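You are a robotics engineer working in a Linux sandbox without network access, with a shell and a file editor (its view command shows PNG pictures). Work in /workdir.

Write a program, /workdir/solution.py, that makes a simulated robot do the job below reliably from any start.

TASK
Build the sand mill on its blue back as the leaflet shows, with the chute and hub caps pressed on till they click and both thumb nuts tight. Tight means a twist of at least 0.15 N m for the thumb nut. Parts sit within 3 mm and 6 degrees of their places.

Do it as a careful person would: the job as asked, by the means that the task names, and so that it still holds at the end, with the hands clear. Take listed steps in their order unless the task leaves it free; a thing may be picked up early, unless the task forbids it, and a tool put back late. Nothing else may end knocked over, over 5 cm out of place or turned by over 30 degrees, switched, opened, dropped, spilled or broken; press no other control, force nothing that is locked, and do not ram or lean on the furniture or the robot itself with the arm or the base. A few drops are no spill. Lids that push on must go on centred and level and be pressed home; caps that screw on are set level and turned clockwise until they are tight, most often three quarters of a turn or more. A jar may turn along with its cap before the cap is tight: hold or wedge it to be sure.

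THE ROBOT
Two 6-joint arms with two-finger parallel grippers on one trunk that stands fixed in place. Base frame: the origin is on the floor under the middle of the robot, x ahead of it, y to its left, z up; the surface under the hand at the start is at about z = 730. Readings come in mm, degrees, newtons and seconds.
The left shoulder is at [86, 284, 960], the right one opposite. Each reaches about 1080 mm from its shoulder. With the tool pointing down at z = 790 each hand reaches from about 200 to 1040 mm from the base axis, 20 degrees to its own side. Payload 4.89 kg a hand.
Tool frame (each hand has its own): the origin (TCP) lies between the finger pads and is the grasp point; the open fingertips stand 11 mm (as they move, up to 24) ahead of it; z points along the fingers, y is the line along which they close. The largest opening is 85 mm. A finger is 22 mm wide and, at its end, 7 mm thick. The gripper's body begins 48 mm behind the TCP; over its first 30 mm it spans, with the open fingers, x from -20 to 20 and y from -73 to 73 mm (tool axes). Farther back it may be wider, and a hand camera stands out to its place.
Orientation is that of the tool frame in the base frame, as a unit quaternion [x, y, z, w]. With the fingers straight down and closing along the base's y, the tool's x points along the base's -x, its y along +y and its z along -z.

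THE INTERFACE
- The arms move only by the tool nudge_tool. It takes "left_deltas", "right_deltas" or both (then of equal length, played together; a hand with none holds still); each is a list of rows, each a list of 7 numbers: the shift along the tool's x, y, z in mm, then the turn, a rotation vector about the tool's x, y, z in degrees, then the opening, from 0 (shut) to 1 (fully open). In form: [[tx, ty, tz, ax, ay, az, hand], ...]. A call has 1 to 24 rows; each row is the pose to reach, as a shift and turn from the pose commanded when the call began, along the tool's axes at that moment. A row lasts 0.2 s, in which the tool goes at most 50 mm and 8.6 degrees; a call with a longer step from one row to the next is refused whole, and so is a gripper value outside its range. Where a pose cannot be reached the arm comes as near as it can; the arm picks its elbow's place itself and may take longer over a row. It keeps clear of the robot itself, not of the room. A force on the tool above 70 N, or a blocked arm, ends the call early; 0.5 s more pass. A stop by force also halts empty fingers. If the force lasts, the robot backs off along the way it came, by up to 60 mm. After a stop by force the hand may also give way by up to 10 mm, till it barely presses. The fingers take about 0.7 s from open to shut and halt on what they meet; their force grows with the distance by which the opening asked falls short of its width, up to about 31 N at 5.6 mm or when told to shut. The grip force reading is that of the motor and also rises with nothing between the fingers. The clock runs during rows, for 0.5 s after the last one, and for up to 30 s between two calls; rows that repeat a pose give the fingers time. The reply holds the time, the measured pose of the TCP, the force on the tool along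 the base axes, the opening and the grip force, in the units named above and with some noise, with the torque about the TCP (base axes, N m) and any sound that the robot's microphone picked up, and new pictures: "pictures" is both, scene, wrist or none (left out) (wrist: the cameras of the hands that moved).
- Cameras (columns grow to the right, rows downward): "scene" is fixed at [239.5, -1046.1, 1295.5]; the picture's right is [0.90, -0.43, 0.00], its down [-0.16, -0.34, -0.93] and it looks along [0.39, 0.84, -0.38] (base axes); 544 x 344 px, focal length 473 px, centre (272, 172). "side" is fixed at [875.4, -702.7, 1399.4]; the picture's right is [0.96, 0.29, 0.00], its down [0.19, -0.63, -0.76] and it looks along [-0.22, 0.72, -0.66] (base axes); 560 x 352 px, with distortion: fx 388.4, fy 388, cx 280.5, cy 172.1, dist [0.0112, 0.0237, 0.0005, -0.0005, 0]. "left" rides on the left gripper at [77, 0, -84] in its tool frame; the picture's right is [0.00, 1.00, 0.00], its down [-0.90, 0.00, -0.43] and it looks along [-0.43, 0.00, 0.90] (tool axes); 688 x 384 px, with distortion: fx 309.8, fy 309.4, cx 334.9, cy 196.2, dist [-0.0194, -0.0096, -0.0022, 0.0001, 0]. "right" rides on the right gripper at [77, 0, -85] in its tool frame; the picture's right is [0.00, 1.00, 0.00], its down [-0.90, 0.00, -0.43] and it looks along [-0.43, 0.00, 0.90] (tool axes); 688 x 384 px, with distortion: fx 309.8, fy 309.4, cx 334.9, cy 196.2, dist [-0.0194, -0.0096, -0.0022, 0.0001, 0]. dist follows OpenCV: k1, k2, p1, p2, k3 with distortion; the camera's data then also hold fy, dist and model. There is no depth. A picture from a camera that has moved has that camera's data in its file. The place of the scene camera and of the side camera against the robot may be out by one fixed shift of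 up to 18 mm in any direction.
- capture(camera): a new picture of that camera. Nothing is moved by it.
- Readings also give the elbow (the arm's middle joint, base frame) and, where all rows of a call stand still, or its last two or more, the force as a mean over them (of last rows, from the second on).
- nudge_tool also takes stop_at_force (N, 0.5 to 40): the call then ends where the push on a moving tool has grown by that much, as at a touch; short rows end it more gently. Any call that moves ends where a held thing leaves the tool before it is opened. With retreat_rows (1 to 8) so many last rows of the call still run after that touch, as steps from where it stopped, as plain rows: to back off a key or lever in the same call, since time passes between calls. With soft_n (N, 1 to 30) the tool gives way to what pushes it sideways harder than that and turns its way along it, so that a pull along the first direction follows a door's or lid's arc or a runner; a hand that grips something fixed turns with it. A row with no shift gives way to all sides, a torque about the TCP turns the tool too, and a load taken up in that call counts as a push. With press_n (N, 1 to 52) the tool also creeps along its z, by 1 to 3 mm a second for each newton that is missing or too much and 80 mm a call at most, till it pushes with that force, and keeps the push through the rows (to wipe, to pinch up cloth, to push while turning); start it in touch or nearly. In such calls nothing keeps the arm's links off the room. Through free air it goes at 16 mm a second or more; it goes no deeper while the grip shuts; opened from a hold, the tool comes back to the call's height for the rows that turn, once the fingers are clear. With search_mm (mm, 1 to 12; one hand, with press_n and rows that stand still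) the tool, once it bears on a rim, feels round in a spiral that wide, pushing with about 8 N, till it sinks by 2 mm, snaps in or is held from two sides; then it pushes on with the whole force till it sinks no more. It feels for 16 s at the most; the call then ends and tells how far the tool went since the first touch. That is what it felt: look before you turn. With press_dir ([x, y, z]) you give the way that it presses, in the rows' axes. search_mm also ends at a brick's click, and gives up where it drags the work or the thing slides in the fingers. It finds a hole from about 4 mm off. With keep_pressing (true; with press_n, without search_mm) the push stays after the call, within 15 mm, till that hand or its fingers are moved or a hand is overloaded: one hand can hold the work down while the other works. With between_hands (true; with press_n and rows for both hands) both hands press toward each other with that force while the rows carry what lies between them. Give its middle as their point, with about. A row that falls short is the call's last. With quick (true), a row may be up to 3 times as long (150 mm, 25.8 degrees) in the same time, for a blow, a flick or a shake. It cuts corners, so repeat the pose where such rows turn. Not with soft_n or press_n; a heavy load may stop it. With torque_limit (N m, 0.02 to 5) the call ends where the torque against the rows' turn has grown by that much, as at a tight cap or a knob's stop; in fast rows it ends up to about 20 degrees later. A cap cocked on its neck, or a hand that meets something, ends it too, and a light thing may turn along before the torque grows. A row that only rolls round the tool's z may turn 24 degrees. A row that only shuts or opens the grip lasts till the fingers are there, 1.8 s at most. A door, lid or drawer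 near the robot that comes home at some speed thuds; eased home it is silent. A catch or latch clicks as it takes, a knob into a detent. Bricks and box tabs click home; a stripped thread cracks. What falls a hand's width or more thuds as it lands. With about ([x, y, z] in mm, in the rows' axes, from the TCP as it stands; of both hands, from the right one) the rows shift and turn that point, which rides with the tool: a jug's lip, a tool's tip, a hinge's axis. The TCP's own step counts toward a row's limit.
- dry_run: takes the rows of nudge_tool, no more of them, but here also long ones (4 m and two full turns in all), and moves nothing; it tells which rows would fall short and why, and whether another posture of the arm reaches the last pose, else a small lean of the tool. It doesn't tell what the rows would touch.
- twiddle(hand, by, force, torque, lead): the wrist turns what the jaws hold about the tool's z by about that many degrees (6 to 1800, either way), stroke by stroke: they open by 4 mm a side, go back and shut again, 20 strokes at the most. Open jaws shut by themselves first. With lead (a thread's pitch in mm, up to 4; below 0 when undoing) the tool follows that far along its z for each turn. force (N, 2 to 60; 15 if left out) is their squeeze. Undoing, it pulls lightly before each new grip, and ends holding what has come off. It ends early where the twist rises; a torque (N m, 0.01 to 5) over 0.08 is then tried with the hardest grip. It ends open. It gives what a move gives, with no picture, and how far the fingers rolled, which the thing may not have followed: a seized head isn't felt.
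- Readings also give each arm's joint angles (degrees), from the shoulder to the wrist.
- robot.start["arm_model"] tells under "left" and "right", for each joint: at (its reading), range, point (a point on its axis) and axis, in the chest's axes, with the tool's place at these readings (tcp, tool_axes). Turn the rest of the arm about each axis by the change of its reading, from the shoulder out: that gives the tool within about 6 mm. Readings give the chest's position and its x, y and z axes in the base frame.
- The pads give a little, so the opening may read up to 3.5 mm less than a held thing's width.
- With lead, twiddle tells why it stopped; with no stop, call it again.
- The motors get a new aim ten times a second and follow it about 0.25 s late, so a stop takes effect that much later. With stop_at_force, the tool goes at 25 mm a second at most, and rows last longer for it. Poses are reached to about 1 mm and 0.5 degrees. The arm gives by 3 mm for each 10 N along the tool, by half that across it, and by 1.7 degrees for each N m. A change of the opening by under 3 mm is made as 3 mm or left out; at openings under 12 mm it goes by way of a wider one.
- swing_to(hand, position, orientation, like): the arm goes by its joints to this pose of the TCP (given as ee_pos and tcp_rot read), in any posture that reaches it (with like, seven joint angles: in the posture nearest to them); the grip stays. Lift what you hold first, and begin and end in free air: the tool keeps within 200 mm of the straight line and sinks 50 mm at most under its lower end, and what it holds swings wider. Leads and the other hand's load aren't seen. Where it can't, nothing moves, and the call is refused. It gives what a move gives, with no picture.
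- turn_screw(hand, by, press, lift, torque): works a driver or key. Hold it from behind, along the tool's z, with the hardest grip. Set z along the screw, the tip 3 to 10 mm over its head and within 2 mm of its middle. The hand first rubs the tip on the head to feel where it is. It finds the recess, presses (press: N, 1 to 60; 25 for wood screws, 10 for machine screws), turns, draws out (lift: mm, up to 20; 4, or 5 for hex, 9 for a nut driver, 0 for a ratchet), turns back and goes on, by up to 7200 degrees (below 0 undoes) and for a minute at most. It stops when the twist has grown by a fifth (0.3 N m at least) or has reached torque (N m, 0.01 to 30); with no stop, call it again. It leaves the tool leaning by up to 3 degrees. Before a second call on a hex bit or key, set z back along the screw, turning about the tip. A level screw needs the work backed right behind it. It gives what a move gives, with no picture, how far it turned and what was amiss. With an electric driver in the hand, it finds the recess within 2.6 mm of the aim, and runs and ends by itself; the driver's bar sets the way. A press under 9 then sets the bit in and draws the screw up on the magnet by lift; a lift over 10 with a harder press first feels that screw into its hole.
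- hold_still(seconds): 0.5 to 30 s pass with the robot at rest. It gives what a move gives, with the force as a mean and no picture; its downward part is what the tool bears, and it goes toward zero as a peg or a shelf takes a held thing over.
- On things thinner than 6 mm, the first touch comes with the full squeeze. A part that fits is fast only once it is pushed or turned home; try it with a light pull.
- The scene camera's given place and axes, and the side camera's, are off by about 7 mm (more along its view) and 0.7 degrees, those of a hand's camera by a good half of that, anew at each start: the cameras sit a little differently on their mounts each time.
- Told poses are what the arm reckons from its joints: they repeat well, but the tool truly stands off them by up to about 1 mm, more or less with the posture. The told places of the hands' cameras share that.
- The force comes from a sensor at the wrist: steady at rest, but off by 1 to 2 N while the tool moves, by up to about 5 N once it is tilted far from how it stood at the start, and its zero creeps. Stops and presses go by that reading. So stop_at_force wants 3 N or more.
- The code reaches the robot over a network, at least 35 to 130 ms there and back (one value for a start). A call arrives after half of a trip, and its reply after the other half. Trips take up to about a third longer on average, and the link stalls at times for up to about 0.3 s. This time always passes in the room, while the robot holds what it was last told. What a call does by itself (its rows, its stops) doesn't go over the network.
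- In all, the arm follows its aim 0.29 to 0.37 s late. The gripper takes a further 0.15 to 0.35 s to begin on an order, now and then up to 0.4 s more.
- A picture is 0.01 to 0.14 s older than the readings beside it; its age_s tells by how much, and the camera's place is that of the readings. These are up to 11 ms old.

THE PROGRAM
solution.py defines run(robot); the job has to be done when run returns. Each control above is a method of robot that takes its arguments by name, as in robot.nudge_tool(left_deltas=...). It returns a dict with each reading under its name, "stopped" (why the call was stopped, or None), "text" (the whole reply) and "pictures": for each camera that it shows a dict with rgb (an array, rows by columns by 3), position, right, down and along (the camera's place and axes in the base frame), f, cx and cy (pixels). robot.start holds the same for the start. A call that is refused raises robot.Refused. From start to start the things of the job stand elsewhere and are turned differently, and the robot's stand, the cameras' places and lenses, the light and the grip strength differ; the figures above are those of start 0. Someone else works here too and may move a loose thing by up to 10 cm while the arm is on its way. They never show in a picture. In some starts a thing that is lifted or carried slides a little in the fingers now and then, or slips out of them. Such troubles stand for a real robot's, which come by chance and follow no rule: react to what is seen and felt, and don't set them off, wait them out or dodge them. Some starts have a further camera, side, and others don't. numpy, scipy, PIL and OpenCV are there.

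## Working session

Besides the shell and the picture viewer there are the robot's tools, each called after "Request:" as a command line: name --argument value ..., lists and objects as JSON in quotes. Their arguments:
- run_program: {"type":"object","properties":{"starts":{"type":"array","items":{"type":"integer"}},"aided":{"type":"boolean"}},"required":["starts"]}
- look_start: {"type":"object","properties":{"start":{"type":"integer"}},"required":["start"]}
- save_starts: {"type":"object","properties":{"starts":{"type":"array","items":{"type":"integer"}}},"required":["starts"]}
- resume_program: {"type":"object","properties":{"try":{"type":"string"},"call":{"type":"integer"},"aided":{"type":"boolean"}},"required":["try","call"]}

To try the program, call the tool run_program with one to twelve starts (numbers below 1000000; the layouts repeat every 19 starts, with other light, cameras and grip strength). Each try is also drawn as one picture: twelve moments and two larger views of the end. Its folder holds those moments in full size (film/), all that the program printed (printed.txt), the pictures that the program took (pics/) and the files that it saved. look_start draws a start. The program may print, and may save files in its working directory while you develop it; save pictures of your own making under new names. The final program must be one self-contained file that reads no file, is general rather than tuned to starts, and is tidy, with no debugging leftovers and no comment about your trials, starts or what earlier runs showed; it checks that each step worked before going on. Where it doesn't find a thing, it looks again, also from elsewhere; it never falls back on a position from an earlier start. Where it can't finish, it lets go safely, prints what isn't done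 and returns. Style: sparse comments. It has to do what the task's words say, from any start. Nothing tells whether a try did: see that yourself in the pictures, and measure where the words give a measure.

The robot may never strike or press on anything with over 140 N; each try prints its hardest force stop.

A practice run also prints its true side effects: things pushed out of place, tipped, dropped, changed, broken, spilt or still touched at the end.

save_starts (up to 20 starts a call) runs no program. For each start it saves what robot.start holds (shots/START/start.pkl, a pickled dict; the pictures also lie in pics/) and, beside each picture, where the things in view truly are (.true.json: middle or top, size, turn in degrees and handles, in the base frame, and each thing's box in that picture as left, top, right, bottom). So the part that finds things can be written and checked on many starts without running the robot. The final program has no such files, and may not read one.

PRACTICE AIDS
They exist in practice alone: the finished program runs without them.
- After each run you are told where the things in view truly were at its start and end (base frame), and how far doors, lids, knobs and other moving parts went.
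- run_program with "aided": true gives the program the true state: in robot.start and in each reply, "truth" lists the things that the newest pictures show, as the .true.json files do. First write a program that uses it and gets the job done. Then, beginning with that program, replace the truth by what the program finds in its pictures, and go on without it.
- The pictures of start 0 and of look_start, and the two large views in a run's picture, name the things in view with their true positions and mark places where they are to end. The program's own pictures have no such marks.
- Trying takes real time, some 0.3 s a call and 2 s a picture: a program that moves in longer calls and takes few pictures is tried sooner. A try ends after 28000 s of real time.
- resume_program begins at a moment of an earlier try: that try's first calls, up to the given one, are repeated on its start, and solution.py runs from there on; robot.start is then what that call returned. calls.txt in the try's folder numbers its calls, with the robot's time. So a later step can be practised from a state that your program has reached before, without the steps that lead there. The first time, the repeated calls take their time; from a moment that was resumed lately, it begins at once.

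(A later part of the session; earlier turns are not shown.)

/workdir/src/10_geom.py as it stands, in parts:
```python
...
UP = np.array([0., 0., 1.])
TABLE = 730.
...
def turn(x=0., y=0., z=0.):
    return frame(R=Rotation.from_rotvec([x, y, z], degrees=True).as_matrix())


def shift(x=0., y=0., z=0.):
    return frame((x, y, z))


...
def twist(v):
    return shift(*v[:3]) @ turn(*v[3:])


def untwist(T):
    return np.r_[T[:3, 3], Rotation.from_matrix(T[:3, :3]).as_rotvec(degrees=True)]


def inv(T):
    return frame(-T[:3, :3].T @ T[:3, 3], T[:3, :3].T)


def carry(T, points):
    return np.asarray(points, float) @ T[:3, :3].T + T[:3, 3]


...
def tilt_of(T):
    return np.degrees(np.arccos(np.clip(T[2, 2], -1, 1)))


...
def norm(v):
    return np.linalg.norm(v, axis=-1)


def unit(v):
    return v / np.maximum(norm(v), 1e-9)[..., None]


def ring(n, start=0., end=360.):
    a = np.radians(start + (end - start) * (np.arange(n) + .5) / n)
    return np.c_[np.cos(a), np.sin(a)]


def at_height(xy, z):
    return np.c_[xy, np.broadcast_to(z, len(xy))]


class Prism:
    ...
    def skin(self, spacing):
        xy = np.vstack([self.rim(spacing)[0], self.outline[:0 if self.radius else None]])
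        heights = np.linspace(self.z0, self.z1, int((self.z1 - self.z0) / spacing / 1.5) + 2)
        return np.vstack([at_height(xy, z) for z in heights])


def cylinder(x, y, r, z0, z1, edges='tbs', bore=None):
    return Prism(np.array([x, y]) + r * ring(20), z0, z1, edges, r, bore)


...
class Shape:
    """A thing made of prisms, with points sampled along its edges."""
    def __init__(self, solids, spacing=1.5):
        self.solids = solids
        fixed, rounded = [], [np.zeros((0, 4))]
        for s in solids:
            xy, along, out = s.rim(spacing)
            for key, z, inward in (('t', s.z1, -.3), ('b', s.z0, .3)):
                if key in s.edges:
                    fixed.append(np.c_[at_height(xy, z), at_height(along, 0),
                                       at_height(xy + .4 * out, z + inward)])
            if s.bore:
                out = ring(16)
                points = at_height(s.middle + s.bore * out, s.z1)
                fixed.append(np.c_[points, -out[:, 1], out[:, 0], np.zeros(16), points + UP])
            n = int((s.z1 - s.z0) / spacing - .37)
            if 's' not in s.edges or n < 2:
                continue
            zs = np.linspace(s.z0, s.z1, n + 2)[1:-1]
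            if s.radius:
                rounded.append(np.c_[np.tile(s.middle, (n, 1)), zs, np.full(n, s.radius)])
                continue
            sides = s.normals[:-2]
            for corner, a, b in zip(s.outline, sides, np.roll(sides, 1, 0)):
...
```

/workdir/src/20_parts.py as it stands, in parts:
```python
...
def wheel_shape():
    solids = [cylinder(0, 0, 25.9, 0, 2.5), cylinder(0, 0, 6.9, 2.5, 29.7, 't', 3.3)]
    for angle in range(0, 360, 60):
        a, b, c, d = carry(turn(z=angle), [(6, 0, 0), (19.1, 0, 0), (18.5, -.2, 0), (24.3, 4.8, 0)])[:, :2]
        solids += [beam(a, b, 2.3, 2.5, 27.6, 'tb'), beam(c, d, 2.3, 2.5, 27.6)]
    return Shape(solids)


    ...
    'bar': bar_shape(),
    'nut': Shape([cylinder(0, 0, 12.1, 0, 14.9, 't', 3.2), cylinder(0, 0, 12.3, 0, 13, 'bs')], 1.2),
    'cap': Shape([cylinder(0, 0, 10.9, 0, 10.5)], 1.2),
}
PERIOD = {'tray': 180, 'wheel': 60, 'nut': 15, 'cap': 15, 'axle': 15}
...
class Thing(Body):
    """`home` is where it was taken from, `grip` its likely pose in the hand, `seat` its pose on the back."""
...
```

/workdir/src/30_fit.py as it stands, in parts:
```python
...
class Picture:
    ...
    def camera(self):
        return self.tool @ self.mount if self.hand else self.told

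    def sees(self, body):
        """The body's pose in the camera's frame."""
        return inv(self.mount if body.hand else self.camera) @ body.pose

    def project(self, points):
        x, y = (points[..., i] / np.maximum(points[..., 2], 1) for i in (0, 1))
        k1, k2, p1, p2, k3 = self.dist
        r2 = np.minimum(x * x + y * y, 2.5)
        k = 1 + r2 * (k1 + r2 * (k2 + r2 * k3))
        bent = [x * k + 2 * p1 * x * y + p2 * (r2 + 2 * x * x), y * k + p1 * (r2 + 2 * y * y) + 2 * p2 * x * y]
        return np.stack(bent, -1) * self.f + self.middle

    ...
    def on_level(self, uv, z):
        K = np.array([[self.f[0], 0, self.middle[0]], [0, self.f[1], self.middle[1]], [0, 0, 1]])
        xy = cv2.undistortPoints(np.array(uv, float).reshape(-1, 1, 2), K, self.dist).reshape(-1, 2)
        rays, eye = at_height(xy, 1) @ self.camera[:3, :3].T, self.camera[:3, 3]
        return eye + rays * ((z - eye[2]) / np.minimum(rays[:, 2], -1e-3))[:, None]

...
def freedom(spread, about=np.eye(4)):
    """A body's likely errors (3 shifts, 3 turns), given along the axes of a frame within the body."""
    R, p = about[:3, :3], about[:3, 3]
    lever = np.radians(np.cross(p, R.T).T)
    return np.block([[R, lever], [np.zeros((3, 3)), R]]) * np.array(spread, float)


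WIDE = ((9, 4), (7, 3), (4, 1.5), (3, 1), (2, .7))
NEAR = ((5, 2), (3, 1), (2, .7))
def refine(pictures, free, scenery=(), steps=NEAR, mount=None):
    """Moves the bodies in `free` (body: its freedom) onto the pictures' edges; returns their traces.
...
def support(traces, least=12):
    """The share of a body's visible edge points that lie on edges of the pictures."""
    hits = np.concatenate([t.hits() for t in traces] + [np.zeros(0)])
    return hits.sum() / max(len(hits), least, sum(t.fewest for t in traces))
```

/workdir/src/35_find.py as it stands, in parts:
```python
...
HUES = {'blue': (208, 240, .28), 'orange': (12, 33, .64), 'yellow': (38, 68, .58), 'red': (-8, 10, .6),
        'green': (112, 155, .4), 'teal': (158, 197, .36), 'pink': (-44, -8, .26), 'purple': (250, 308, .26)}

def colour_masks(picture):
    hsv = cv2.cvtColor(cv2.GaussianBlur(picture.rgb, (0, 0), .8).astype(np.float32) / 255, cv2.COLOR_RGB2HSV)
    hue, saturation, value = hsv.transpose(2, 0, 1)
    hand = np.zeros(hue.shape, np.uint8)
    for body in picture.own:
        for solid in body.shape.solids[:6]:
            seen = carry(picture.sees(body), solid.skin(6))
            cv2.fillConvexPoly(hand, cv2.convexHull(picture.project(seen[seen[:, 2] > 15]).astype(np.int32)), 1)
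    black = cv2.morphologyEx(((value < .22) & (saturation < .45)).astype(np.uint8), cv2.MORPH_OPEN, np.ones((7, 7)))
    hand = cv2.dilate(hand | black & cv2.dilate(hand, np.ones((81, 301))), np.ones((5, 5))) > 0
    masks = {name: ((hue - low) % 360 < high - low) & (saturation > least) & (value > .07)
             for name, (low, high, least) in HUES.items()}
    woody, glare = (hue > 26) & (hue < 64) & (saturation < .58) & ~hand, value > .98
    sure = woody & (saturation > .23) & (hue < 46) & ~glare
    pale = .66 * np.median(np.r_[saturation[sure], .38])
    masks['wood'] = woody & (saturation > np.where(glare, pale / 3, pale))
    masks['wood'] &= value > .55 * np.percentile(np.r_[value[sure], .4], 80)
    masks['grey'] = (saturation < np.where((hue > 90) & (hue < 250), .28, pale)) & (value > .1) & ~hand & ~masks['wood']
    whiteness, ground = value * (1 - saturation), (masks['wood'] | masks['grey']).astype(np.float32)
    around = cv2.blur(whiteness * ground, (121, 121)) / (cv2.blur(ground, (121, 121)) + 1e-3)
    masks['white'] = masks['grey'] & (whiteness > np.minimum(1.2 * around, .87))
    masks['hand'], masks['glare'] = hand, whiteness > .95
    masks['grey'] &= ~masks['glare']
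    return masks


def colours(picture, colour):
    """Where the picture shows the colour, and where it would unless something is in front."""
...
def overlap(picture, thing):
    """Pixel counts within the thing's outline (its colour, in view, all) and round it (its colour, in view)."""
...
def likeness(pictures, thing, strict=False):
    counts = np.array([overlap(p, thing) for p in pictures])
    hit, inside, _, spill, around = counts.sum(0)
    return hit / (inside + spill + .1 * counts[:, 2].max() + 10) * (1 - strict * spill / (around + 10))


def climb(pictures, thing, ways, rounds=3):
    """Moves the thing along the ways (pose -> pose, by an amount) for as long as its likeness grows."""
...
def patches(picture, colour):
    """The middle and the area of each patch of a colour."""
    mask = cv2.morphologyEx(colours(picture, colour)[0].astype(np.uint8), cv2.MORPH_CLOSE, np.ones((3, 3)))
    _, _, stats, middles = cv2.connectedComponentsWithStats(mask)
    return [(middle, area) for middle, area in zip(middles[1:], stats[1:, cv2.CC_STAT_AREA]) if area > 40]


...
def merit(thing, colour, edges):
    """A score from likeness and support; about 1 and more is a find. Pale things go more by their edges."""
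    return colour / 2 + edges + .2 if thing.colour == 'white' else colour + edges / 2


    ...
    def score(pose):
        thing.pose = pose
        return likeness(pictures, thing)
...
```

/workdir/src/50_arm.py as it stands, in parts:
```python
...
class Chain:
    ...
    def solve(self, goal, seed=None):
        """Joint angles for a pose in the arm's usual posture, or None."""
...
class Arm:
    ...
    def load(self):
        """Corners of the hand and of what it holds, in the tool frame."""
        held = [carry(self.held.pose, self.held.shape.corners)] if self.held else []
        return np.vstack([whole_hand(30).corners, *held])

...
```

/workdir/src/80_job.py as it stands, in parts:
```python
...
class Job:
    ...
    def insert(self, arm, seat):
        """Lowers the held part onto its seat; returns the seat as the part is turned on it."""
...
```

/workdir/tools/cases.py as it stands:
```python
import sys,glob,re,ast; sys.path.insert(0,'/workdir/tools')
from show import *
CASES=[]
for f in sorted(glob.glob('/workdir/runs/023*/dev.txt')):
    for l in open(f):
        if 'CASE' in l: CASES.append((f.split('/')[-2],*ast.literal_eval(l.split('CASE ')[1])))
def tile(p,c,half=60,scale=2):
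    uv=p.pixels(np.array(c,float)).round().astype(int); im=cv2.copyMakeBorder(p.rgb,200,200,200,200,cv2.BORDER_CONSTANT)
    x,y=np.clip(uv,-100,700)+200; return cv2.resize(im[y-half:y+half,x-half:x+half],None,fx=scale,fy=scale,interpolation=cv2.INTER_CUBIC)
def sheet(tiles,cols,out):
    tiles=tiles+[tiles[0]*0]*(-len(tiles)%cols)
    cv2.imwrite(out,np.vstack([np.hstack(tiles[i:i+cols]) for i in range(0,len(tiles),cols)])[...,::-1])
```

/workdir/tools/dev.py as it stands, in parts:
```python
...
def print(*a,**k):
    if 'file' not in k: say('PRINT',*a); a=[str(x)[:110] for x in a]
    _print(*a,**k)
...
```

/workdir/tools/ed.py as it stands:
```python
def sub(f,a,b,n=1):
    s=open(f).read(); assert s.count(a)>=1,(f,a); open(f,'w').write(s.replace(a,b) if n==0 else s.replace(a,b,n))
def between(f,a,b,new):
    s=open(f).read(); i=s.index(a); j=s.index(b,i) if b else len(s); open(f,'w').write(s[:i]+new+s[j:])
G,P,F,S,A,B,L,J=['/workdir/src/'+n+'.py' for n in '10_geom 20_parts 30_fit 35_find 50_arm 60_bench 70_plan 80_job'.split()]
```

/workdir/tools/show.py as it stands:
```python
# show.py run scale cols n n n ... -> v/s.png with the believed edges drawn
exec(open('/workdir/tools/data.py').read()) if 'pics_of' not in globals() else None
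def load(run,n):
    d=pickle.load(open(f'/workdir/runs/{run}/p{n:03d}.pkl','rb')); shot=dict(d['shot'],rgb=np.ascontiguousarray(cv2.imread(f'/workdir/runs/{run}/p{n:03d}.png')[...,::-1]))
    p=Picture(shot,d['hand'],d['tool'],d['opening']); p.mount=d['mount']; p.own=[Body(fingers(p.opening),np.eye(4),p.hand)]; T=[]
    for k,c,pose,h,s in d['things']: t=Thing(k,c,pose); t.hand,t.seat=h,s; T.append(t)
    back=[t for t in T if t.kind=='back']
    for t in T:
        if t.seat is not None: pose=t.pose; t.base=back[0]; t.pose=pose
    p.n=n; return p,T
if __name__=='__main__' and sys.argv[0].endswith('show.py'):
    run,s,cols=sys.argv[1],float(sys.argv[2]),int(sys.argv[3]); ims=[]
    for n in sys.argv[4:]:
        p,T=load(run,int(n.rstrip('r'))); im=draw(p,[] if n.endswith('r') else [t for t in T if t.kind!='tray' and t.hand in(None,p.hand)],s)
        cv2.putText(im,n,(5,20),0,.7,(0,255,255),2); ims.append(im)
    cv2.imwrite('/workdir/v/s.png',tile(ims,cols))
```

View /workdir/v/c1.png

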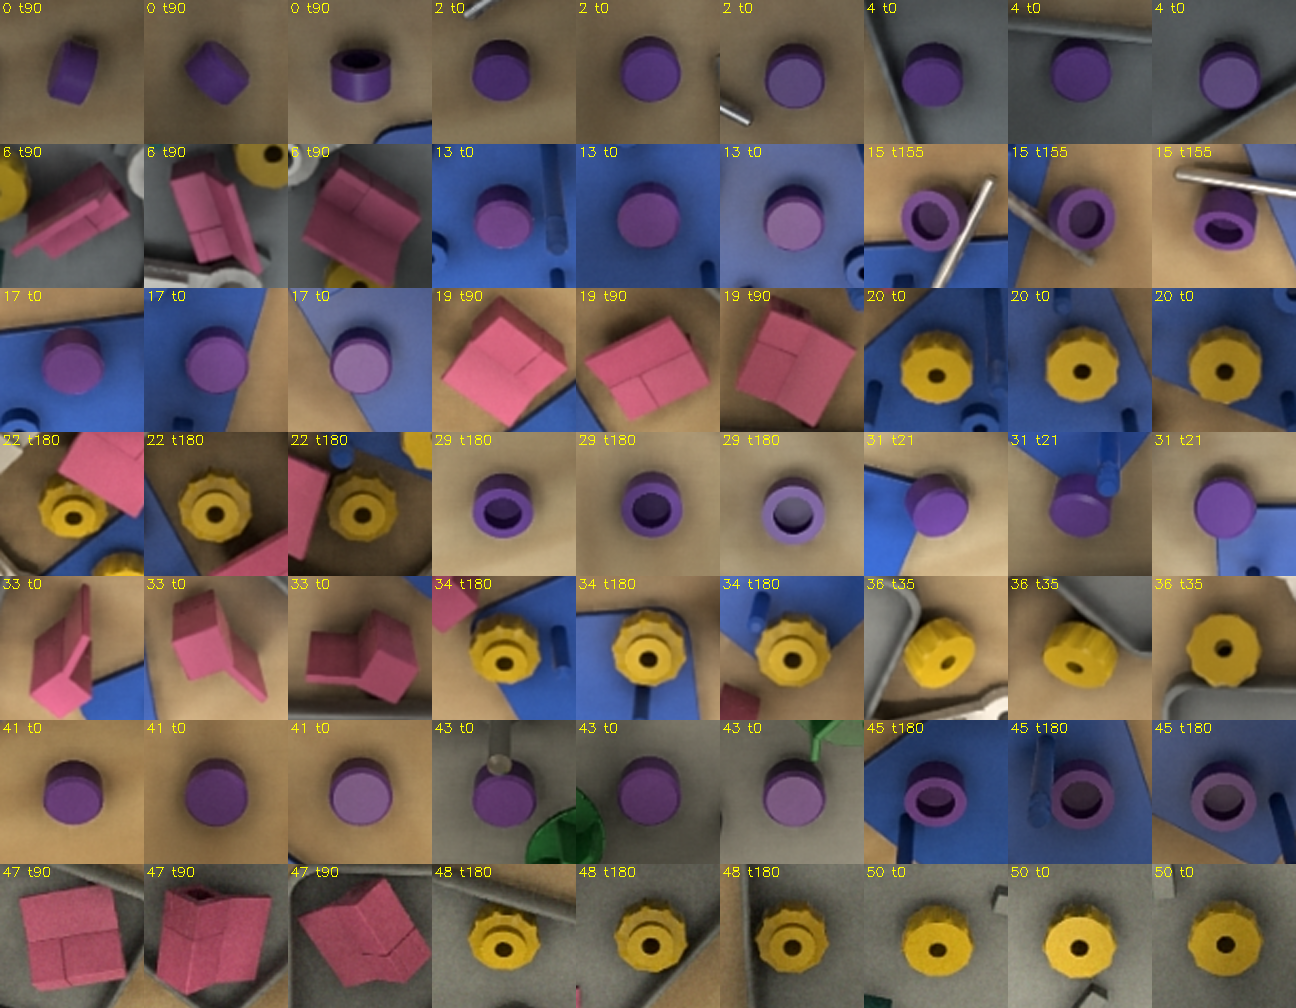

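View /workdir/v/c2.png

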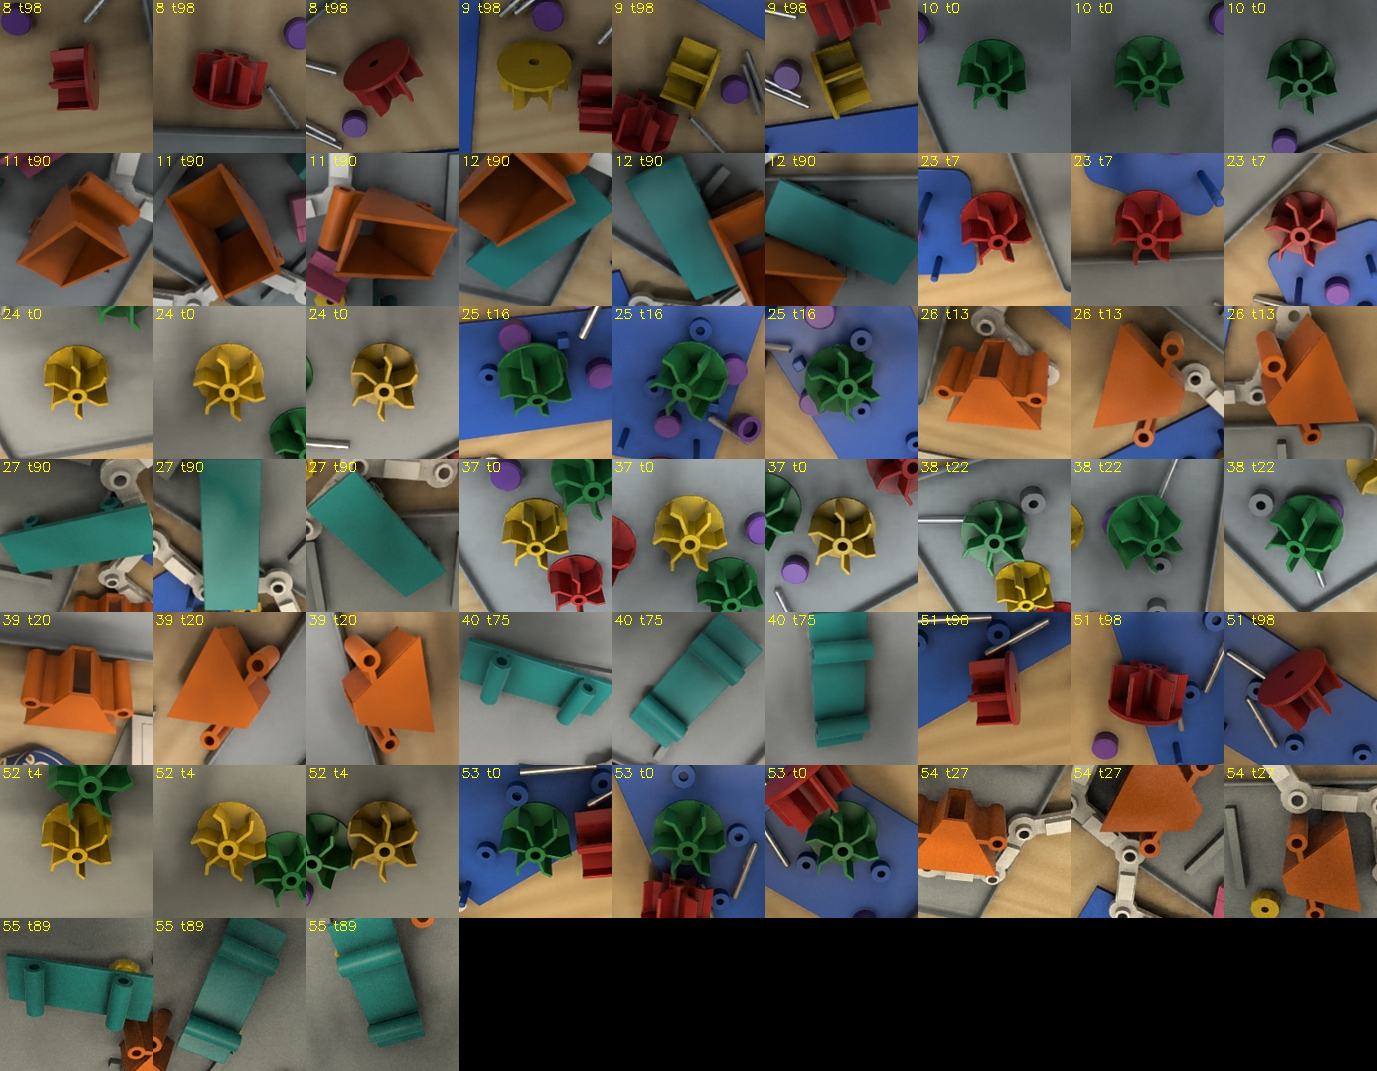

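```bash
cd /workdir && mkdir -p old/src_f && cp src/* old/src_f/ && cat tools/data.py | head -40 && cat > /tmp/a.py <<'E'
import sys; sys.path.insert(0,'/workdir/tools')
from cases import *
T=[]
for i in (34,48,22,36,0,29):
    run,kind,col,n0,n1,spot,t=CASES[i]
    for n in range(n0+1,n1+1): T.append(tile(load(run,n)[0],t['centre'],28,4.2))
sheet(T,6,'/workdir/v/c1.png')
E
python3 /tmp/a.py
```

```text
import sys,pickle,json,glob; sys.path.insert(0,'/workdir'); sys.path.insert(0,'/workdir/tools')
import numpy as np, cv2
np.set_printoptions(suppress=True,linewidth=220,precision=2)
src=''.join(open(f).read() for f in sorted(glob.glob('/workdir/src/*.py')))
exec(compile(src,'src','exec'))
OFF={'sand mill back':('back',0,0),'cross bar':('bar',10,9),'sand chute':('chute',-3.3,8.2),'sand hopper':('hopper',0,-9),'mill foot':('foot',0,3.5),'thumb nut':('nut',0,0),'hub cap':('cap',0,0),'steel axle':('axle',0,0),'wheel':('wheel',0,0)}
def true_bodies(T):
    out=[]
    for t in T:
        k=OFF.get(t['name'],OFF['wheel'] if 'paddle' in t['name'] else None)
        if k:
            b=Body(SHAPES[k[0]],flat(*t['centre'][:2],t['foot_top_z'][0]+(k[0]=='bar'),t['yaw'])@shift(k[1],k[2])); b.kind=k[0]; b.name=t['name']
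            b.label=t['name'].split()[0] if k[0]=='wheel' else k[0]; out.append(b)
    return out
def things(s):
    out=[]
    for f in glob.glob(f'/workdir/shots/{s%19}/pics/*.true.json'):
        for t in json.load(open(f))['things']:
            if not any(t['name']==u['name'] and norm(np.subtract(t['centre'],u['centre']))<3 for u in out): out.append(t)
    return out
def pics_of(replies):
    out=[]; mounts={}
    for o in replies:
        for h,shot in (o.get('pictures') or {}).items():
            if h in HANDS:
                tool=frame(o[h+'_ee_pos'],Rotation.from_quat(o[h+'_tcp_rot']).as_matrix())
                p=Picture(shot,h,tool,o[h+'_gripper_width']); p.mount=mounts.setdefault(h,inv(tool)@p.told)
                p.own=[Body(fingers(p.opening),np.eye(4),h)]
            else: p=Picture(shot)
            p.name=h; out.append(p)
    return out
def start_pics(s): return pics_of([pickle.load(open(f'/workdir/shots/{s}/start.pkl','rb'))])
def run_pics(run): return pics_of([o for n,k,o in pickle.load(open(f'/workdir/runs/{run}/log.pkl','rb'))])
def draw(p,bodies,s=1):
    im=cv2.resize(p.rgb[...,::-1],None,fx=s,fy=s,interpolation=cv2.INTER_CUBIC)
    for b in bodies:
        t=Trace(p,b,list(bodies)+p.own,2)
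        if not len(t.uv): continue
        for u,h in zip((t.uv+.5)*s-.5,t.hits()): cv2.circle(im,tuple(np.round(u*16).astype(int)),8,(0,255,0) if h else (0,0,255),-1,cv2.LINE_AA,4)
    return im
```

View /workdir/v/c1.png

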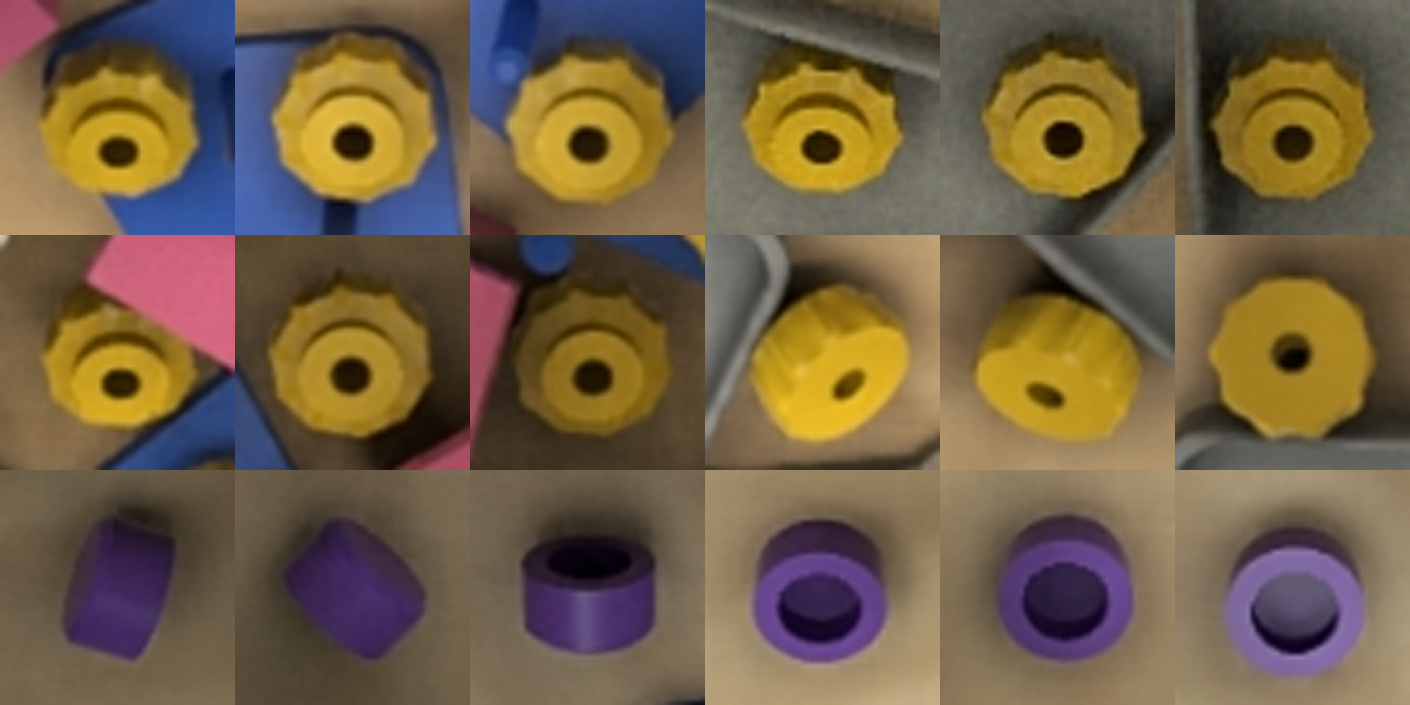

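```bash
cd /workdir && cat > /tmp/e.py <<'E'
exec(open('/workdir/tools/ed.py').read())
between(G,"            for key, z, inward in","            n = int((s.z1",'''            for key, z, up in (('t', s.z1, 1), ('b', s.z0, -1)):
                if key in s.edges:
                    fixed.append(np.c_[at_height(xy, z), at_height(along, 0), at_height(xy + .4 * out, z - .3 * up)])
                if s.bore:
                    hole = at_height(s.middle + s.bore * ring(16), z)
                    fixed.append(np.c_[hole, at_height(ring(16, 90, 450), 0), hole + up * UP])
''')
sub(P,"cylinder(0, 0, 25.9, 0, 2.5)","cylinder(0, 0, 25.9, 0, 2.5, bore=3.3)")
sub(P,"""'nut': Shape([cylinder(0, 0, 12.1, 0, 14.9, 't', 3.2), cylinder(0, 0, 12.3, 0, 13, 'bs')], 1.2),""",
"""'nut': Shape([cylinder(0, 0, 12.1, 5, 14.9, 't', 3.2), cylinder(0, 0, 12.3, 4, 13, 'bs'),
                  cylinder(0, 0, 8, 0, 4, 'bs', 3.2)], 1.2),""")
sub(P,"""Shape([cylinder(0, 0, 10.9, 0, 10.5)], 1.2)""","""Shape([cylinder(0, 0, 10.9, 0, 10.5), cylinder(0, 0, 8, 0, 7, '', 6.9)], 1.2)""")
between(F,"    hand = np.zeros","    black =","") if 0 else None
sub(S,'''def colour_masks(picture):''','''def silhouette(picture, bodies, solids=None):
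    mask = np.zeros(picture.size[::-1], np.uint8)
    for body in bodies:
        for solid in body.shape.solids[:solids]:
            seen = carry(picture.sees(body), solid.skin(6))
            if seen[:, 2].max() > 15:
                cv2.fillConvexPoly(mask, cv2.convexHull(picture.project(seen[seen[:, 2] > 15]).astype(np.int32)), 1)
    return mask


def colour_masks(picture):''')
between(S,"    hand = np.zeros(hue.shape","    black =","    hand = silhouette(picture, picture.own, 6)\n")
open(S,'a').write('''

def strays(picture, kind, colour, known):
    """Rays through the patches of a colour that the known things leave unexplained, the likeliest first."""
    shown, open_view = colours(picture, colour)
    same = [t for t in known if t.colour == colour and not t.hand or t.kind == 'leaflet']
    free = cv2.dilate(silhouette(picture, same), np.ones((7, 7))) == 0
    picture.masks[colour], picture.masks[colour,] = shown & free, open_view & free
    found, eye = [], picture.camera[:3, 3]
    for middle, area in patches(picture, colour):
        thing = Thing(kind, colour)
        thing.pose = shift(*picture.on_level(middle, TABLE + 15)[0] - thing.shape.centre)
        share = area / (overlap(picture, thing)[2] + 1)
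        if .25 < share < 3:
            found.append(thing.centre)
    return found


def attitudes(kind):
    """All ways up, some 20 degrees apart."""
    return [turn(z=yaw) @ turn(y=tilt) @ turn(z=roll) for tilt in np.linspace(0, 180, 9)
            for yaw in np.arange(0, 360, 22.5 / (np.sin(np.radians(tilt)) + .01))
            for roll in range(0, PERIOD.get(kind, 360), 20)]


def loosely(thing, spread=3., tilt=5.):
    return freedom([spread] * 3 + [tilt] * 3, shift(*thing.shape.centre))


def locate(pictures, kind, colour, spot, scenery):
    """A coloured part that may lie any way up near the spot, from views of several sides; with its score."""
    thing, across, sums = Thing(kind, colour), .01 * np.eye(3), .01 * spot
    for picture in pictures:
        for point in sorted(strays(picture, kind, colour, scenery), key=lambda point: norm(point - spot))[:1]:
            ray = unit(point - picture.camera[:3, 3])
            off_ray = np.eye(3) - np.outer(ray, ray)
            across, sums = across + off_ray, sums + off_ray @ point
    centre, middle = np.linalg.solve(across, sums), shift(*thing.shape.centre)
    step = 1.5 + thing.shape.size / 15
    ways = [lambda pose, a, way=way: pose @ middle @ twist(a * way) @ inv(middle)
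            for way in np.diag([step] * 3 + [10] * 3)]
    ranked, starts, results = [], [], []
    for attitude in attitudes(kind):
        thing.pose = shift(*centre) @ attitude @ inv(middle)
        ranked.append((likeness(pictures, thing), thing.pose))
    for _, pose in sorted(ranked, key=lambda r: -r[0]):
        turns = (inv(other) @ pose for other in starts)
        if len(starts) < 10 and all((tilt_of(T) if kind in PERIOD else norm(untwist(T)[3:])) > 35 for T in turns):
            starts.append(pose)
    for thing.pose in starts:
        climb(pictures, thing, ways)
        edges = support(refine(pictures, {thing: loosely(thing)}, scenery, WIDE[2:])[thing])
        results.append((likeness(pictures, thing) / 2 + edges, thing.pose))
    score, thing.pose = max(results, key=lambda r: r[0])
    thing.all = sorted([(round(s, 2), round(tilt_of(p))) for s, p in results], reverse=True)
    return score, thing
''')
E
python3 /tmp/e.py && cat > /tmp/a.py <<'E'
import sys,time; sys.path.insert(0,'/workdir/tools')
from cases import *
T=[]; out={}
for i,(run,kind,col,n0,n1,spot,t) in enumerate(CASES):
    if kind in('axle','bar') or (sys.argv[1:] and kind not in sys.argv[1:]): continue
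    t0=time.time(); w,things=load(run,n0); things=[x for x in things if x.kind!='tray']
    c=strays(w,kind,col,things); d=sorted(norm(x[:2]-t['centre'][:2]) for x in c)
    P_=[load(run,n)[0] for n in range(n0+1,n1+1)]
    s,th=locate(P_,kind,col,np.array([*t['centre'][:2],745.]),things); cs=carry(th.pose,th.shape.corners)
    out[i]=th.pose
    print(i,kind,'wide',np.round(d[:3]),f's{s:.2f} tilt {tilt_of(th.pose):.0f}/{t["tilt"]}','dc',(th.centre-t['centre']).round(1),f'low {cs[:,2].min():.1f}',*[f'{a}/{b}' for a,b in th.all[1:5]],f'{time.time()-t0:.0f}s',flush=True)
pickle.dump(out,open('/tmp/loc.pkl','wb'))
E
python3 /tmp/a.py
```

```text
0 cap wide [1.] s1.20 tilt 86/90 dc [-0.4 -0.5  0. ] low 729.9 1.2/86 1.13/90 1.12/90 0.91/36 1s
2 cap wide [ 4. 92.] s1.26 tilt 11/0 dc [-0.7 -1.2 -0.6] low 728.2 1.01/162 0.99/21 0.96/38 0.95/163 1s
4 cap wide [ 2. 83.] s1.22 tilt 10/0 dc [ 0.5 -1.5 -0.4] low 732.5 1.22/10 1.22/10 1.2/11 1.11/170 1s
6 chute wide [4.] s1.33 tilt 90/90 dc [ 0.5 -0.1  0.6] low 734.5 1.05/91 0.85/92 0.82/102 0.76/134 2s
8 wheel wide [8.] s1.29 tilt 98/98 dc [-0.1 -1.8 -0.3] low 729.9 1.29/98 0.7/82 0.68/86 0.66/83 2s
9 wheel wide [1.] s1.29 tilt 97/98 dc [ 0.  -1.4 -0.3] low 729.6 1.29/97 1.29/97 1.29/97 1.29/97 2s
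10 wheel wide [4.] s0.78 tilt 164/0 dc [ -1.6   0.6 -21.4] low 708.4 0.73/31 0.72/31 0.69/45 0.68/136 2s
11 hopper wide [11.] s1.17 tilt 90/90 dc [ 0.1 -0.5  0.7] low 734.1 1.08/90 0.69/82 0.68/83 0.68/22 3s
12 foot wide [8.] s1.14 tilt 90/90 dc [-0.3 -0.2  1. ] low 734.6 1.14/90 1.13/90 1.13/90 1.12/90 3s
13 cap wide [2.] s1.18 tilt 14/0 dc [ 0.3 -0.6 -0.7] low 732.5 1.09/20 1.08/165 1.05/26 0.99/159 1s
15 cap wide [2.] s1.36 tilt 155/155 dc [-0.3 -0.7  1. ] low 731.5 1.34/26 1.34/25 1.33/154 1.05/29 1s
17 cap wide [ 2. 54.] s1.06 tilt 22/0 dc [ 0.1 -0.1 -0.1] low 731.9 1.06/22 1.05/18 0.99/23 0.94/158 1s
19 chute wide [0.] s1.15 tilt 90/90 dc [0.4 0.1 1. ] low 730.7 0.88/89 0.81/112 0.8/105 0.78/74 2s
20 nut wide [1.] s1.27 tilt 2/0 dc [ 0.4 -0.3  1.3] low 735.6 0.89/31 0.85/164 0.85/41 0.84/143 1s
22 nut wide [ 1. 41.] s1.06 tilt 13/180 dc [ 0.2 -0.5 -1.1] low 726.9 0.99/165 0.96/27 0.95/19 0.94/58 1s
23 wheel wide [3.] s1.27 tilt 7/7 dc [ 0.4 -0.3  0.3] low 730.4 0.82/168 0.73/162 0.72/108 0.72/32 2s
24 wheel wide [3.] s1.31 tilt 0/0 dc [ 0.7 -0.   0.7] low 734.8 0.77/29 0.76/144 0.75/133 0.74/110 2s
25 wheel wide [1.] s1.32 tilt 16/16 dc [ 0.1 -0.6  0.7] low 735.4 1.32/16 0.87/173 0.77/145 0.76/31 2s
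26 hopper wide [13.] s1.34 tilt 13/13 dc [0.5 0.  0.2] low 730.8 1.34/13 1.34/13 0.84/98 0.73/93 3s
27 foot wide [6.] s1.32 tilt 89/90 dc [-0.4  0.1  0.5] low 734.0 1.32/91 1.32/89 1.32/89 1.32/89 3s
29 cap wide [4.] s1.02 tilt 22/180 dc [-1.1 -1.2  2.9] low 730.0 1.0/158 0.99/152 0.95/65 0.94/29 1s
31 cap wide [2.] s1.23 tilt 22/21 dc [-0.4 -0.2  0.7] low 730.8 1.11/159 0.99/29 0.92/45 0.9/141 1s
33 chute wide [13.] s0.76 tilt 13/0 dc [-0.4  0.7  6.9] low 733.7 0.75/19 0.63/170 0.59/172 0.55/88 2s
34 nut wide [1.] s1.05 tilt 18/180 dc [-0.1 -0.9 -1. ] low 731.5 0.95/141 0.94/37 0.91/30 0.9/136 1s
36 nut wide [1.] s1.25 tilt 36/35 dc [-0.2 -0.2  1.1] low 730.4 1.25/35 1.24/35 1.07/145 1.06/18 1s
37 wheel wide [3.] s0.86 tilt 165/0 dc [  2.5   1.  -20.3] low 710.2 0.74/31 0.74/31 0.73/113 0.72/71 2s
38 wheel wide [5.] s1.23 tilt 22/22 dc [ 0.2 -0.8  1.2] low 734.7 1.23/22 0.79/159 0.75/129 0.74/130 2s
39 hopper wide [11.] s1.36 tilt 160/20 dc [ 0.3 -0.2  0.7] low 731.1 1.36/160 1.36/20 1.36/20 0.8/110 2s
40 foot wide [3.] s1.35 tilt 105/75 dc [-0.4  0.1  0.1] low 734.8 1.35/105 1.35/75 1.35/75 1.34/105 3s
41 cap wide [3.] s0.93 tilt 36/0 dc [0.9 0.4 0.9] low 726.3 0.93/46 0.93/36 0.92/27 0.91/65 1s
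43 cap wide [  2. 178.] s0.98 tilt 70/0 dc [ 0.2 -0.9  0.2] low 728.2 0.95/111 0.95/19 0.94/33 0.93/70 1s
45 cap wide [0.] s1.31 tilt 179/180 dc [-0.5 -0.2  1.2] low 736.8 1.3/1 0.99/14 0.96/153 0.96/152 1s
47 chute wide [0.] s1.25 tilt 90/90 dc [ 0.3  0.5 -0. ] low 734.0 1.0/89 0.98/90 0.9/91 0.87/89 2s
48 nut wide [2.] s1.23 tilt 179/180 dc [-0.3 -0.5  0.8] low 734.2 0.97/26 0.93/153 0.93/27 0.93/16 1s
50 nut wide [0.] s1.34 tilt 2/0 dc [-0.1  0.6  0.5] low 733.8 1.33/1 1.33/1 1.04/177 0.95/24 1s
51 wheel wide [10.] s1.29 tilt 98/98 dc [-0.1 -0.8  0.1] low 735.3 1.29/98 1.28/98 0.69/88 0.67/128 2s
52 wheel wide [2.] s1.33 tilt 4/4 dc [0.1 0.1 0.1] low 734.7 0.93/173 0.84/156 0.79/31 0.79/28 2s
53 wheel wide [2.] s1.29 tilt 0/0 dc [ 0.3 -0.3  0.3] low 735.4 1.29/0 0.81/163 0.75/145 0.75/97 2s
54 hopper wide [18.] s1.35 tilt 0/27 dc [ 12.9 -27.2 -15.4] low 734.2 1.35/180 1.35/0 1.35/0 0.76/84 3s
55 foot wide [3.] s1.35 tilt 89/89 dc [ 0.2  0.3 -0.7] low 734.1 1.35/91 1.35/91 1.35/89 1.35/89 3s
```

```bash
cd /workdir && cat > /tmp/e.py <<'E'
exec(open('/workdir/tools/ed.py').read())
between(S,"def loosely(",None,'''def loosely(thing, spread=3., tilt=6.):
    return freedom([spread] * 3 + [tilt] * 3, shift(*thing.shape.centre))


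def settle(pictures, thing, poses, scenery):
    """Fits a thing that may lie any way up, from each of the poses; keeps the fit that explains most edges."""
    results = []
    for thing.pose in poses:
        for steps in (WIDE[1:4], NEAR):
            traces = refine(pictures, {thing: loosely(thing)}, scenery, steps)[thing]
        hits = np.concatenate([t.hits() for t in traces] + [np.zeros(0)])
        alike = likeness(pictures, thing) if thing.colour in HUES else 1
        if carry(thing.pose, thing.shape.corners)[:, 2].min() > TABLE - 3:
            results.append((alike * (hits.sum() - .6 * len(hits)), merit(thing, alike, support(traces)), thing.pose))
    _, score, thing.pose = max(results, key=lambda r: r[0], default=(0, 0, thing.pose))
    thing.all = sorted([(round(s), round(m, 2), round(tilt_of(p))) for s, m, p in results], reverse=True)
    return score


def locate(pictures, kind, colour, spot, scenery):
    """A coloured part near the spot, from views of several sides; with its score."""
    thing, across, sums = Thing(kind, colour), .01 * np.eye(3), .01 * spot
    for picture in pictures:
        for point in sorted(strays(picture, kind, colour, scenery), key=lambda point: norm(point - spot))[:1]:
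            ray = unit(point - picture.camera[:3, 3])
            off_ray = np.eye(3) - np.outer(ray, ray)
            across, sums = across + off_ray, sums + off_ray @ point
    centre, middle = np.linalg.solve(across, sums), shift(*thing.shape.centre)
    ways = [lambda pose, a, way=way: pose @ middle @ twist(a * way) @ inv(middle)
            for way in np.diag([1.5 + thing.shape.size / 15] * 3 + [10] * 3)]

    def score(pose):
        thing.pose = pose
        return likeness(pictures, thing)
    ranked = sorted((shift(*centre) @ T @ inv(middle) for T in attitudes(kind)), key=score, reverse=True)
    starts, poses = [next(pose for pose in ranked if pose[2, 2] * up > .99) for up in (1, -1)], []
    for thing.pose in starts:
        climb(pictures, thing, ways[:3] + ways[5:])
        poses.append(thing.pose)
    for pose in ranked:
        turns = (inv(other) @ pose for other in starts[2:])
        if len(starts) < 12 and all((tilt_of(T) if kind in PERIOD else norm(untwist(T)[3:])) > 35 for T in turns):
            thing.pose = pose
            climb(pictures, thing, ways)
            starts, poses = starts + [pose], poses + [thing.pose]
    return settle(pictures, thing, poses, scenery), thing
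''')
E
python3 /tmp/e.py && sed -i "s/\*\[f'{a}\/{b}' for a,b in th.all\[1:5\]\]/*[f'{a}:{m}\/{b}' for a,m,b in th.all[:5]]/" /tmp/a.py && python3 /tmp/a.py
```

```text
0 cap wide [1.] s1.19 tilt 86/90 dc [-0.4 -0.5  0.1] low 729.9 51:1.19/86 51:1.19/86 33:1.17/90 33:1.17/90 3:0.96/34 2s
2 cap wide [ 4. 92.] s1.31 tilt 0/0 dc [-0.6 -1.2 -0.8] low 729.9 85:1.31/0 84:1.3/1 83:1.3/1 62:1.26/12 61:1.25/13 2s
4 cap wide [ 2. 83.] s1.32 tilt 1/0 dc [ 0.6 -1.3 -0.6] low 733.9 77:1.32/1 63:1.29/5 53:1.28/8 50:1.25/179 47:1.26/5 1s
6 chute wide [4.] s1.33 tilt 90/90 dc [ 0.5 -0.1  0.6] low 734.5 169:1.33/90 12:1.17/91 -71:0.94/102 -91:0.95/144 -96:0.93/81 2s
8 wheel wide [8.] s1.25 tilt 98/98 dc [-0.1 -1.8 -0.3] low 729.9 287:1.25/98 287:1.25/98 -140:0.83/174 -171:0.81/142 -209:0.8/117 3s
9 wheel wide [1.] s1.33 tilt 97/98 dc [ 0.  -1.4 -0.3] low 729.5 203:1.33/97 201:1.33/97 201:1.33/97 201:1.33/97 201:1.33/97 3s
10 wheel wide [4.] s1.24 tilt 0/0 dc [ 0.2 -1.5  0.2] low 734.3 366:1.24/0 3s
11 hopper wide [11.] s1.19 tilt 90/90 dc [ 0.1 -0.5  0.8] low 734.2 156:1.19/90 151:1.19/90 -207:0.91/86 -243:0.9/97 -263:0.89/78 4s
12 foot wide [8.] s1.25 tilt 90/90 dc [-0.3 -0.2  1. ] low 734.6 85:1.25/90 85:1.25/90 85:1.25/90 82:1.25/90 81:1.25/90 4s
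13 cap wide [2.] s1.29 tilt 1/0 dc [ 0.2 -0.6 -0.7] low 734.8 69:1.29/1 45:1.24/11 44:1.23/11 44:1.22/179 35:1.2/179 2s
15 cap wide [2.] s1.33 tilt 155/155 dc [-0.3 -0.7  1. ] low 731.5 98:1.33/155 83:1.32/25 4:1.17/28 4:1.14/137 4:1.14/44 2s
17 cap wide [ 2. 54.] s1.30 tilt 0/0 dc [ 0.  -0.3 -0.3] low 735.4 75:1.3/0 75:1.3/0 53:1.24/180 51:1.26/9 51:1.24/180 2s
19 chute wide [0.] s1.14 tilt 90/90 dc [0.4 0.1 1. ] low 730.7 85:1.14/90 -19:1.01/89 -82:0.94/79 -92:0.94/103 -97:0.92/88 3s
20 nut wide [1.] s1.25 tilt 1/0 dc [ 0.4 -0.1  1.3] low 735.7 87:1.25/1 86:1.25/1 -3:1.11/180 -46:1.03/32 -47:1.04/39 2s
22 nut wide [ 1. 41.] s1.28 tilt 178/180 dc [0.5 0.  1.5] low 730.7 90:1.28/178 89:1.28/179 2:1.12/22 0:1.12/21 -8:1.08/157 2s
23 wheel wide [3.] s1.23 tilt 7/7 dc [ 0.4 -0.3  0.3] low 730.4 361:1.23/7 359:1.23/7 3s
24 wheel wide [3.] s1.29 tilt 0/0 dc [ 0.7 -0.   0.7] low 734.8 412:1.29/0 412:1.29/0 3s
25 wheel wide [1.] s1.34 tilt 16/16 dc [ 0.1 -0.6  0.7] low 735.4 395:1.34/16 393:1.34/16 -97:1.14/11 3s
26 hopper wide [13.] s1.35 tilt 13/13 dc [0.5 0.  0.2] low 730.8 326:1.35/13 326:1.35/13 325:1.35/167 325:1.35/13 323:1.35/167 4s
27 foot wide [6.] s1.35 tilt 91/90 dc [-0.5  0.1  0.5] low 734.0 241:1.35/91 241:1.35/91 238:1.35/89 238:1.35/89 237:1.35/89 3s
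29 cap wide [4.] s1.27 tilt 180/180 dc [-0.7 -0.8  1.4] low 732.1 104:1.27/180 103:1.27/180 88:1.27/0 3:1.08/22 -1:1.1/20 1s
31 cap wide [2.] s1.22 tilt 21/21 dc [-0.3 -0.2  0.7] low 730.9 47:1.22/21 47:1.22/21 27:1.18/159 16:1.14/172 -7:1.12/29 1s
33 chute wide [13.] s0.96 tilt 0/0 dc [-0.4 -0.1  0.7] low 730.8 111:0.96/0 104:0.96/0 -47:0.74/12 -47:0.73/172 -51:0.73/172 2s
34 nut wide [1.] s1.21 tilt 180/180 dc [ 0.  -0.3  1.7] low 736.2 95:1.21/180 31:1.15/2 -21:1.1/24 -24:1.1/139 -28:1.1/34 2s
36 nut wide [1.] s1.29 tilt 36/35 dc [-0.2 -0.2  1.1] low 730.4 72:1.29/36 72:1.29/35 70:1.29/35 12:1.19/145 11:1.19/19 2s
37 wheel wide [3.] s1.24 tilt 0/0 dc [-0.3 -0.4  0.9] low 734.9 404:1.24/0 3s
38 wheel wide [5.] s1.21 tilt 22/22 dc [ 0.2 -0.8  1.2] low 734.8 306:1.21/22 302:1.21/22 -268:0.92/7 3s
39 hopper wide [11.] s1.36 tilt 160/20 dc [ 0.3 -0.2  0.7] low 731.1 354:1.36/160 354:1.36/160 354:1.36/20 354:1.36/20 -181:1.08/169 3s
40 foot wide [3.] s1.36 tilt 105/75 dc [-0.4  0.1  0.1] low 734.8 364:1.36/105 364:1.36/105 364:1.36/105 362:1.36/75 361:1.36/75 4s
41 cap wide [3.] s1.27 tilt 0/0 dc [ 0.3 -0.1 -0.3] low 730.4 91:1.27/1 91:1.27/0 90:1.27/2 69:1.21/180 68:1.2/179 2s
43 cap wide [  2. 178.] s1.22 tilt 1/0 dc [ 0.3 -0.5 -0.3] low 734.3 66:1.22/1 54:1.19/9 47:1.19/10 43:1.16/179 34:1.13/171 1s
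45 cap wide [0.] s1.25 tilt 179/180 dc [-0.4 -0.1  1.1] low 736.8 90:1.25/179 90:1.24/179 88:1.24/179 77:1.24/1 75:1.24/1 2s
47 chute wide [0.] s1.29 tilt 90/90 dc [ 0.3  0.5 -0. ] low 734.1 129:1.29/90 -21:1.14/90 -21:1.14/90 -90:1.06/89 -108:1.0/94 2s
48 nut wide [2.] s1.27 tilt 179/180 dc [-0.3 -0.6  0.8] low 734.2 96:1.27/179 90:1.26/179 25:1.2/1 -17:1.15/26 -19:1.14/22 2s
50 nut wide [0.] s1.33 tilt 1/0 dc [-0.   0.5  0.4] low 733.9 97:1.33/1 97:1.33/1 96:1.32/1 95:1.32/1 94:1.32/1 2s
51 wheel wide [10.] s1.32 tilt 98/98 dc [-0.1 -0.8  0.1] low 735.3 258:1.32/98 258:1.32/98 257:1.32/98 -204:0.86/175 -215:0.88/128 3s
52 wheel wide [2.] s1.33 tilt 4/4 dc [0.1 0.1 0.1] low 734.7 410:1.33/4 410:1.33/4 3s
53 wheel wide [2.] s1.25 tilt 0/0 dc [ 0.3 -0.3  0.3] low 735.4 385:1.25/0 384:1.25/0 383:1.25/0 3s
54 hopper wide [18.] s1.33 tilt 0/27 dc [ 12.9 -27.2 -15.4] low 734.2 347:1.33/180 347:1.33/180 347:1.33/180 347:1.33/0 347:1.33/0 3s
55 foot wide [3.] s1.34 tilt 89/89 dc [ 0.2  0.3 -0.7] low 734.1 384:1.34/89 384:1.34/89 382:1.34/91 382:1.34/91 382:1.34/91 4s
```

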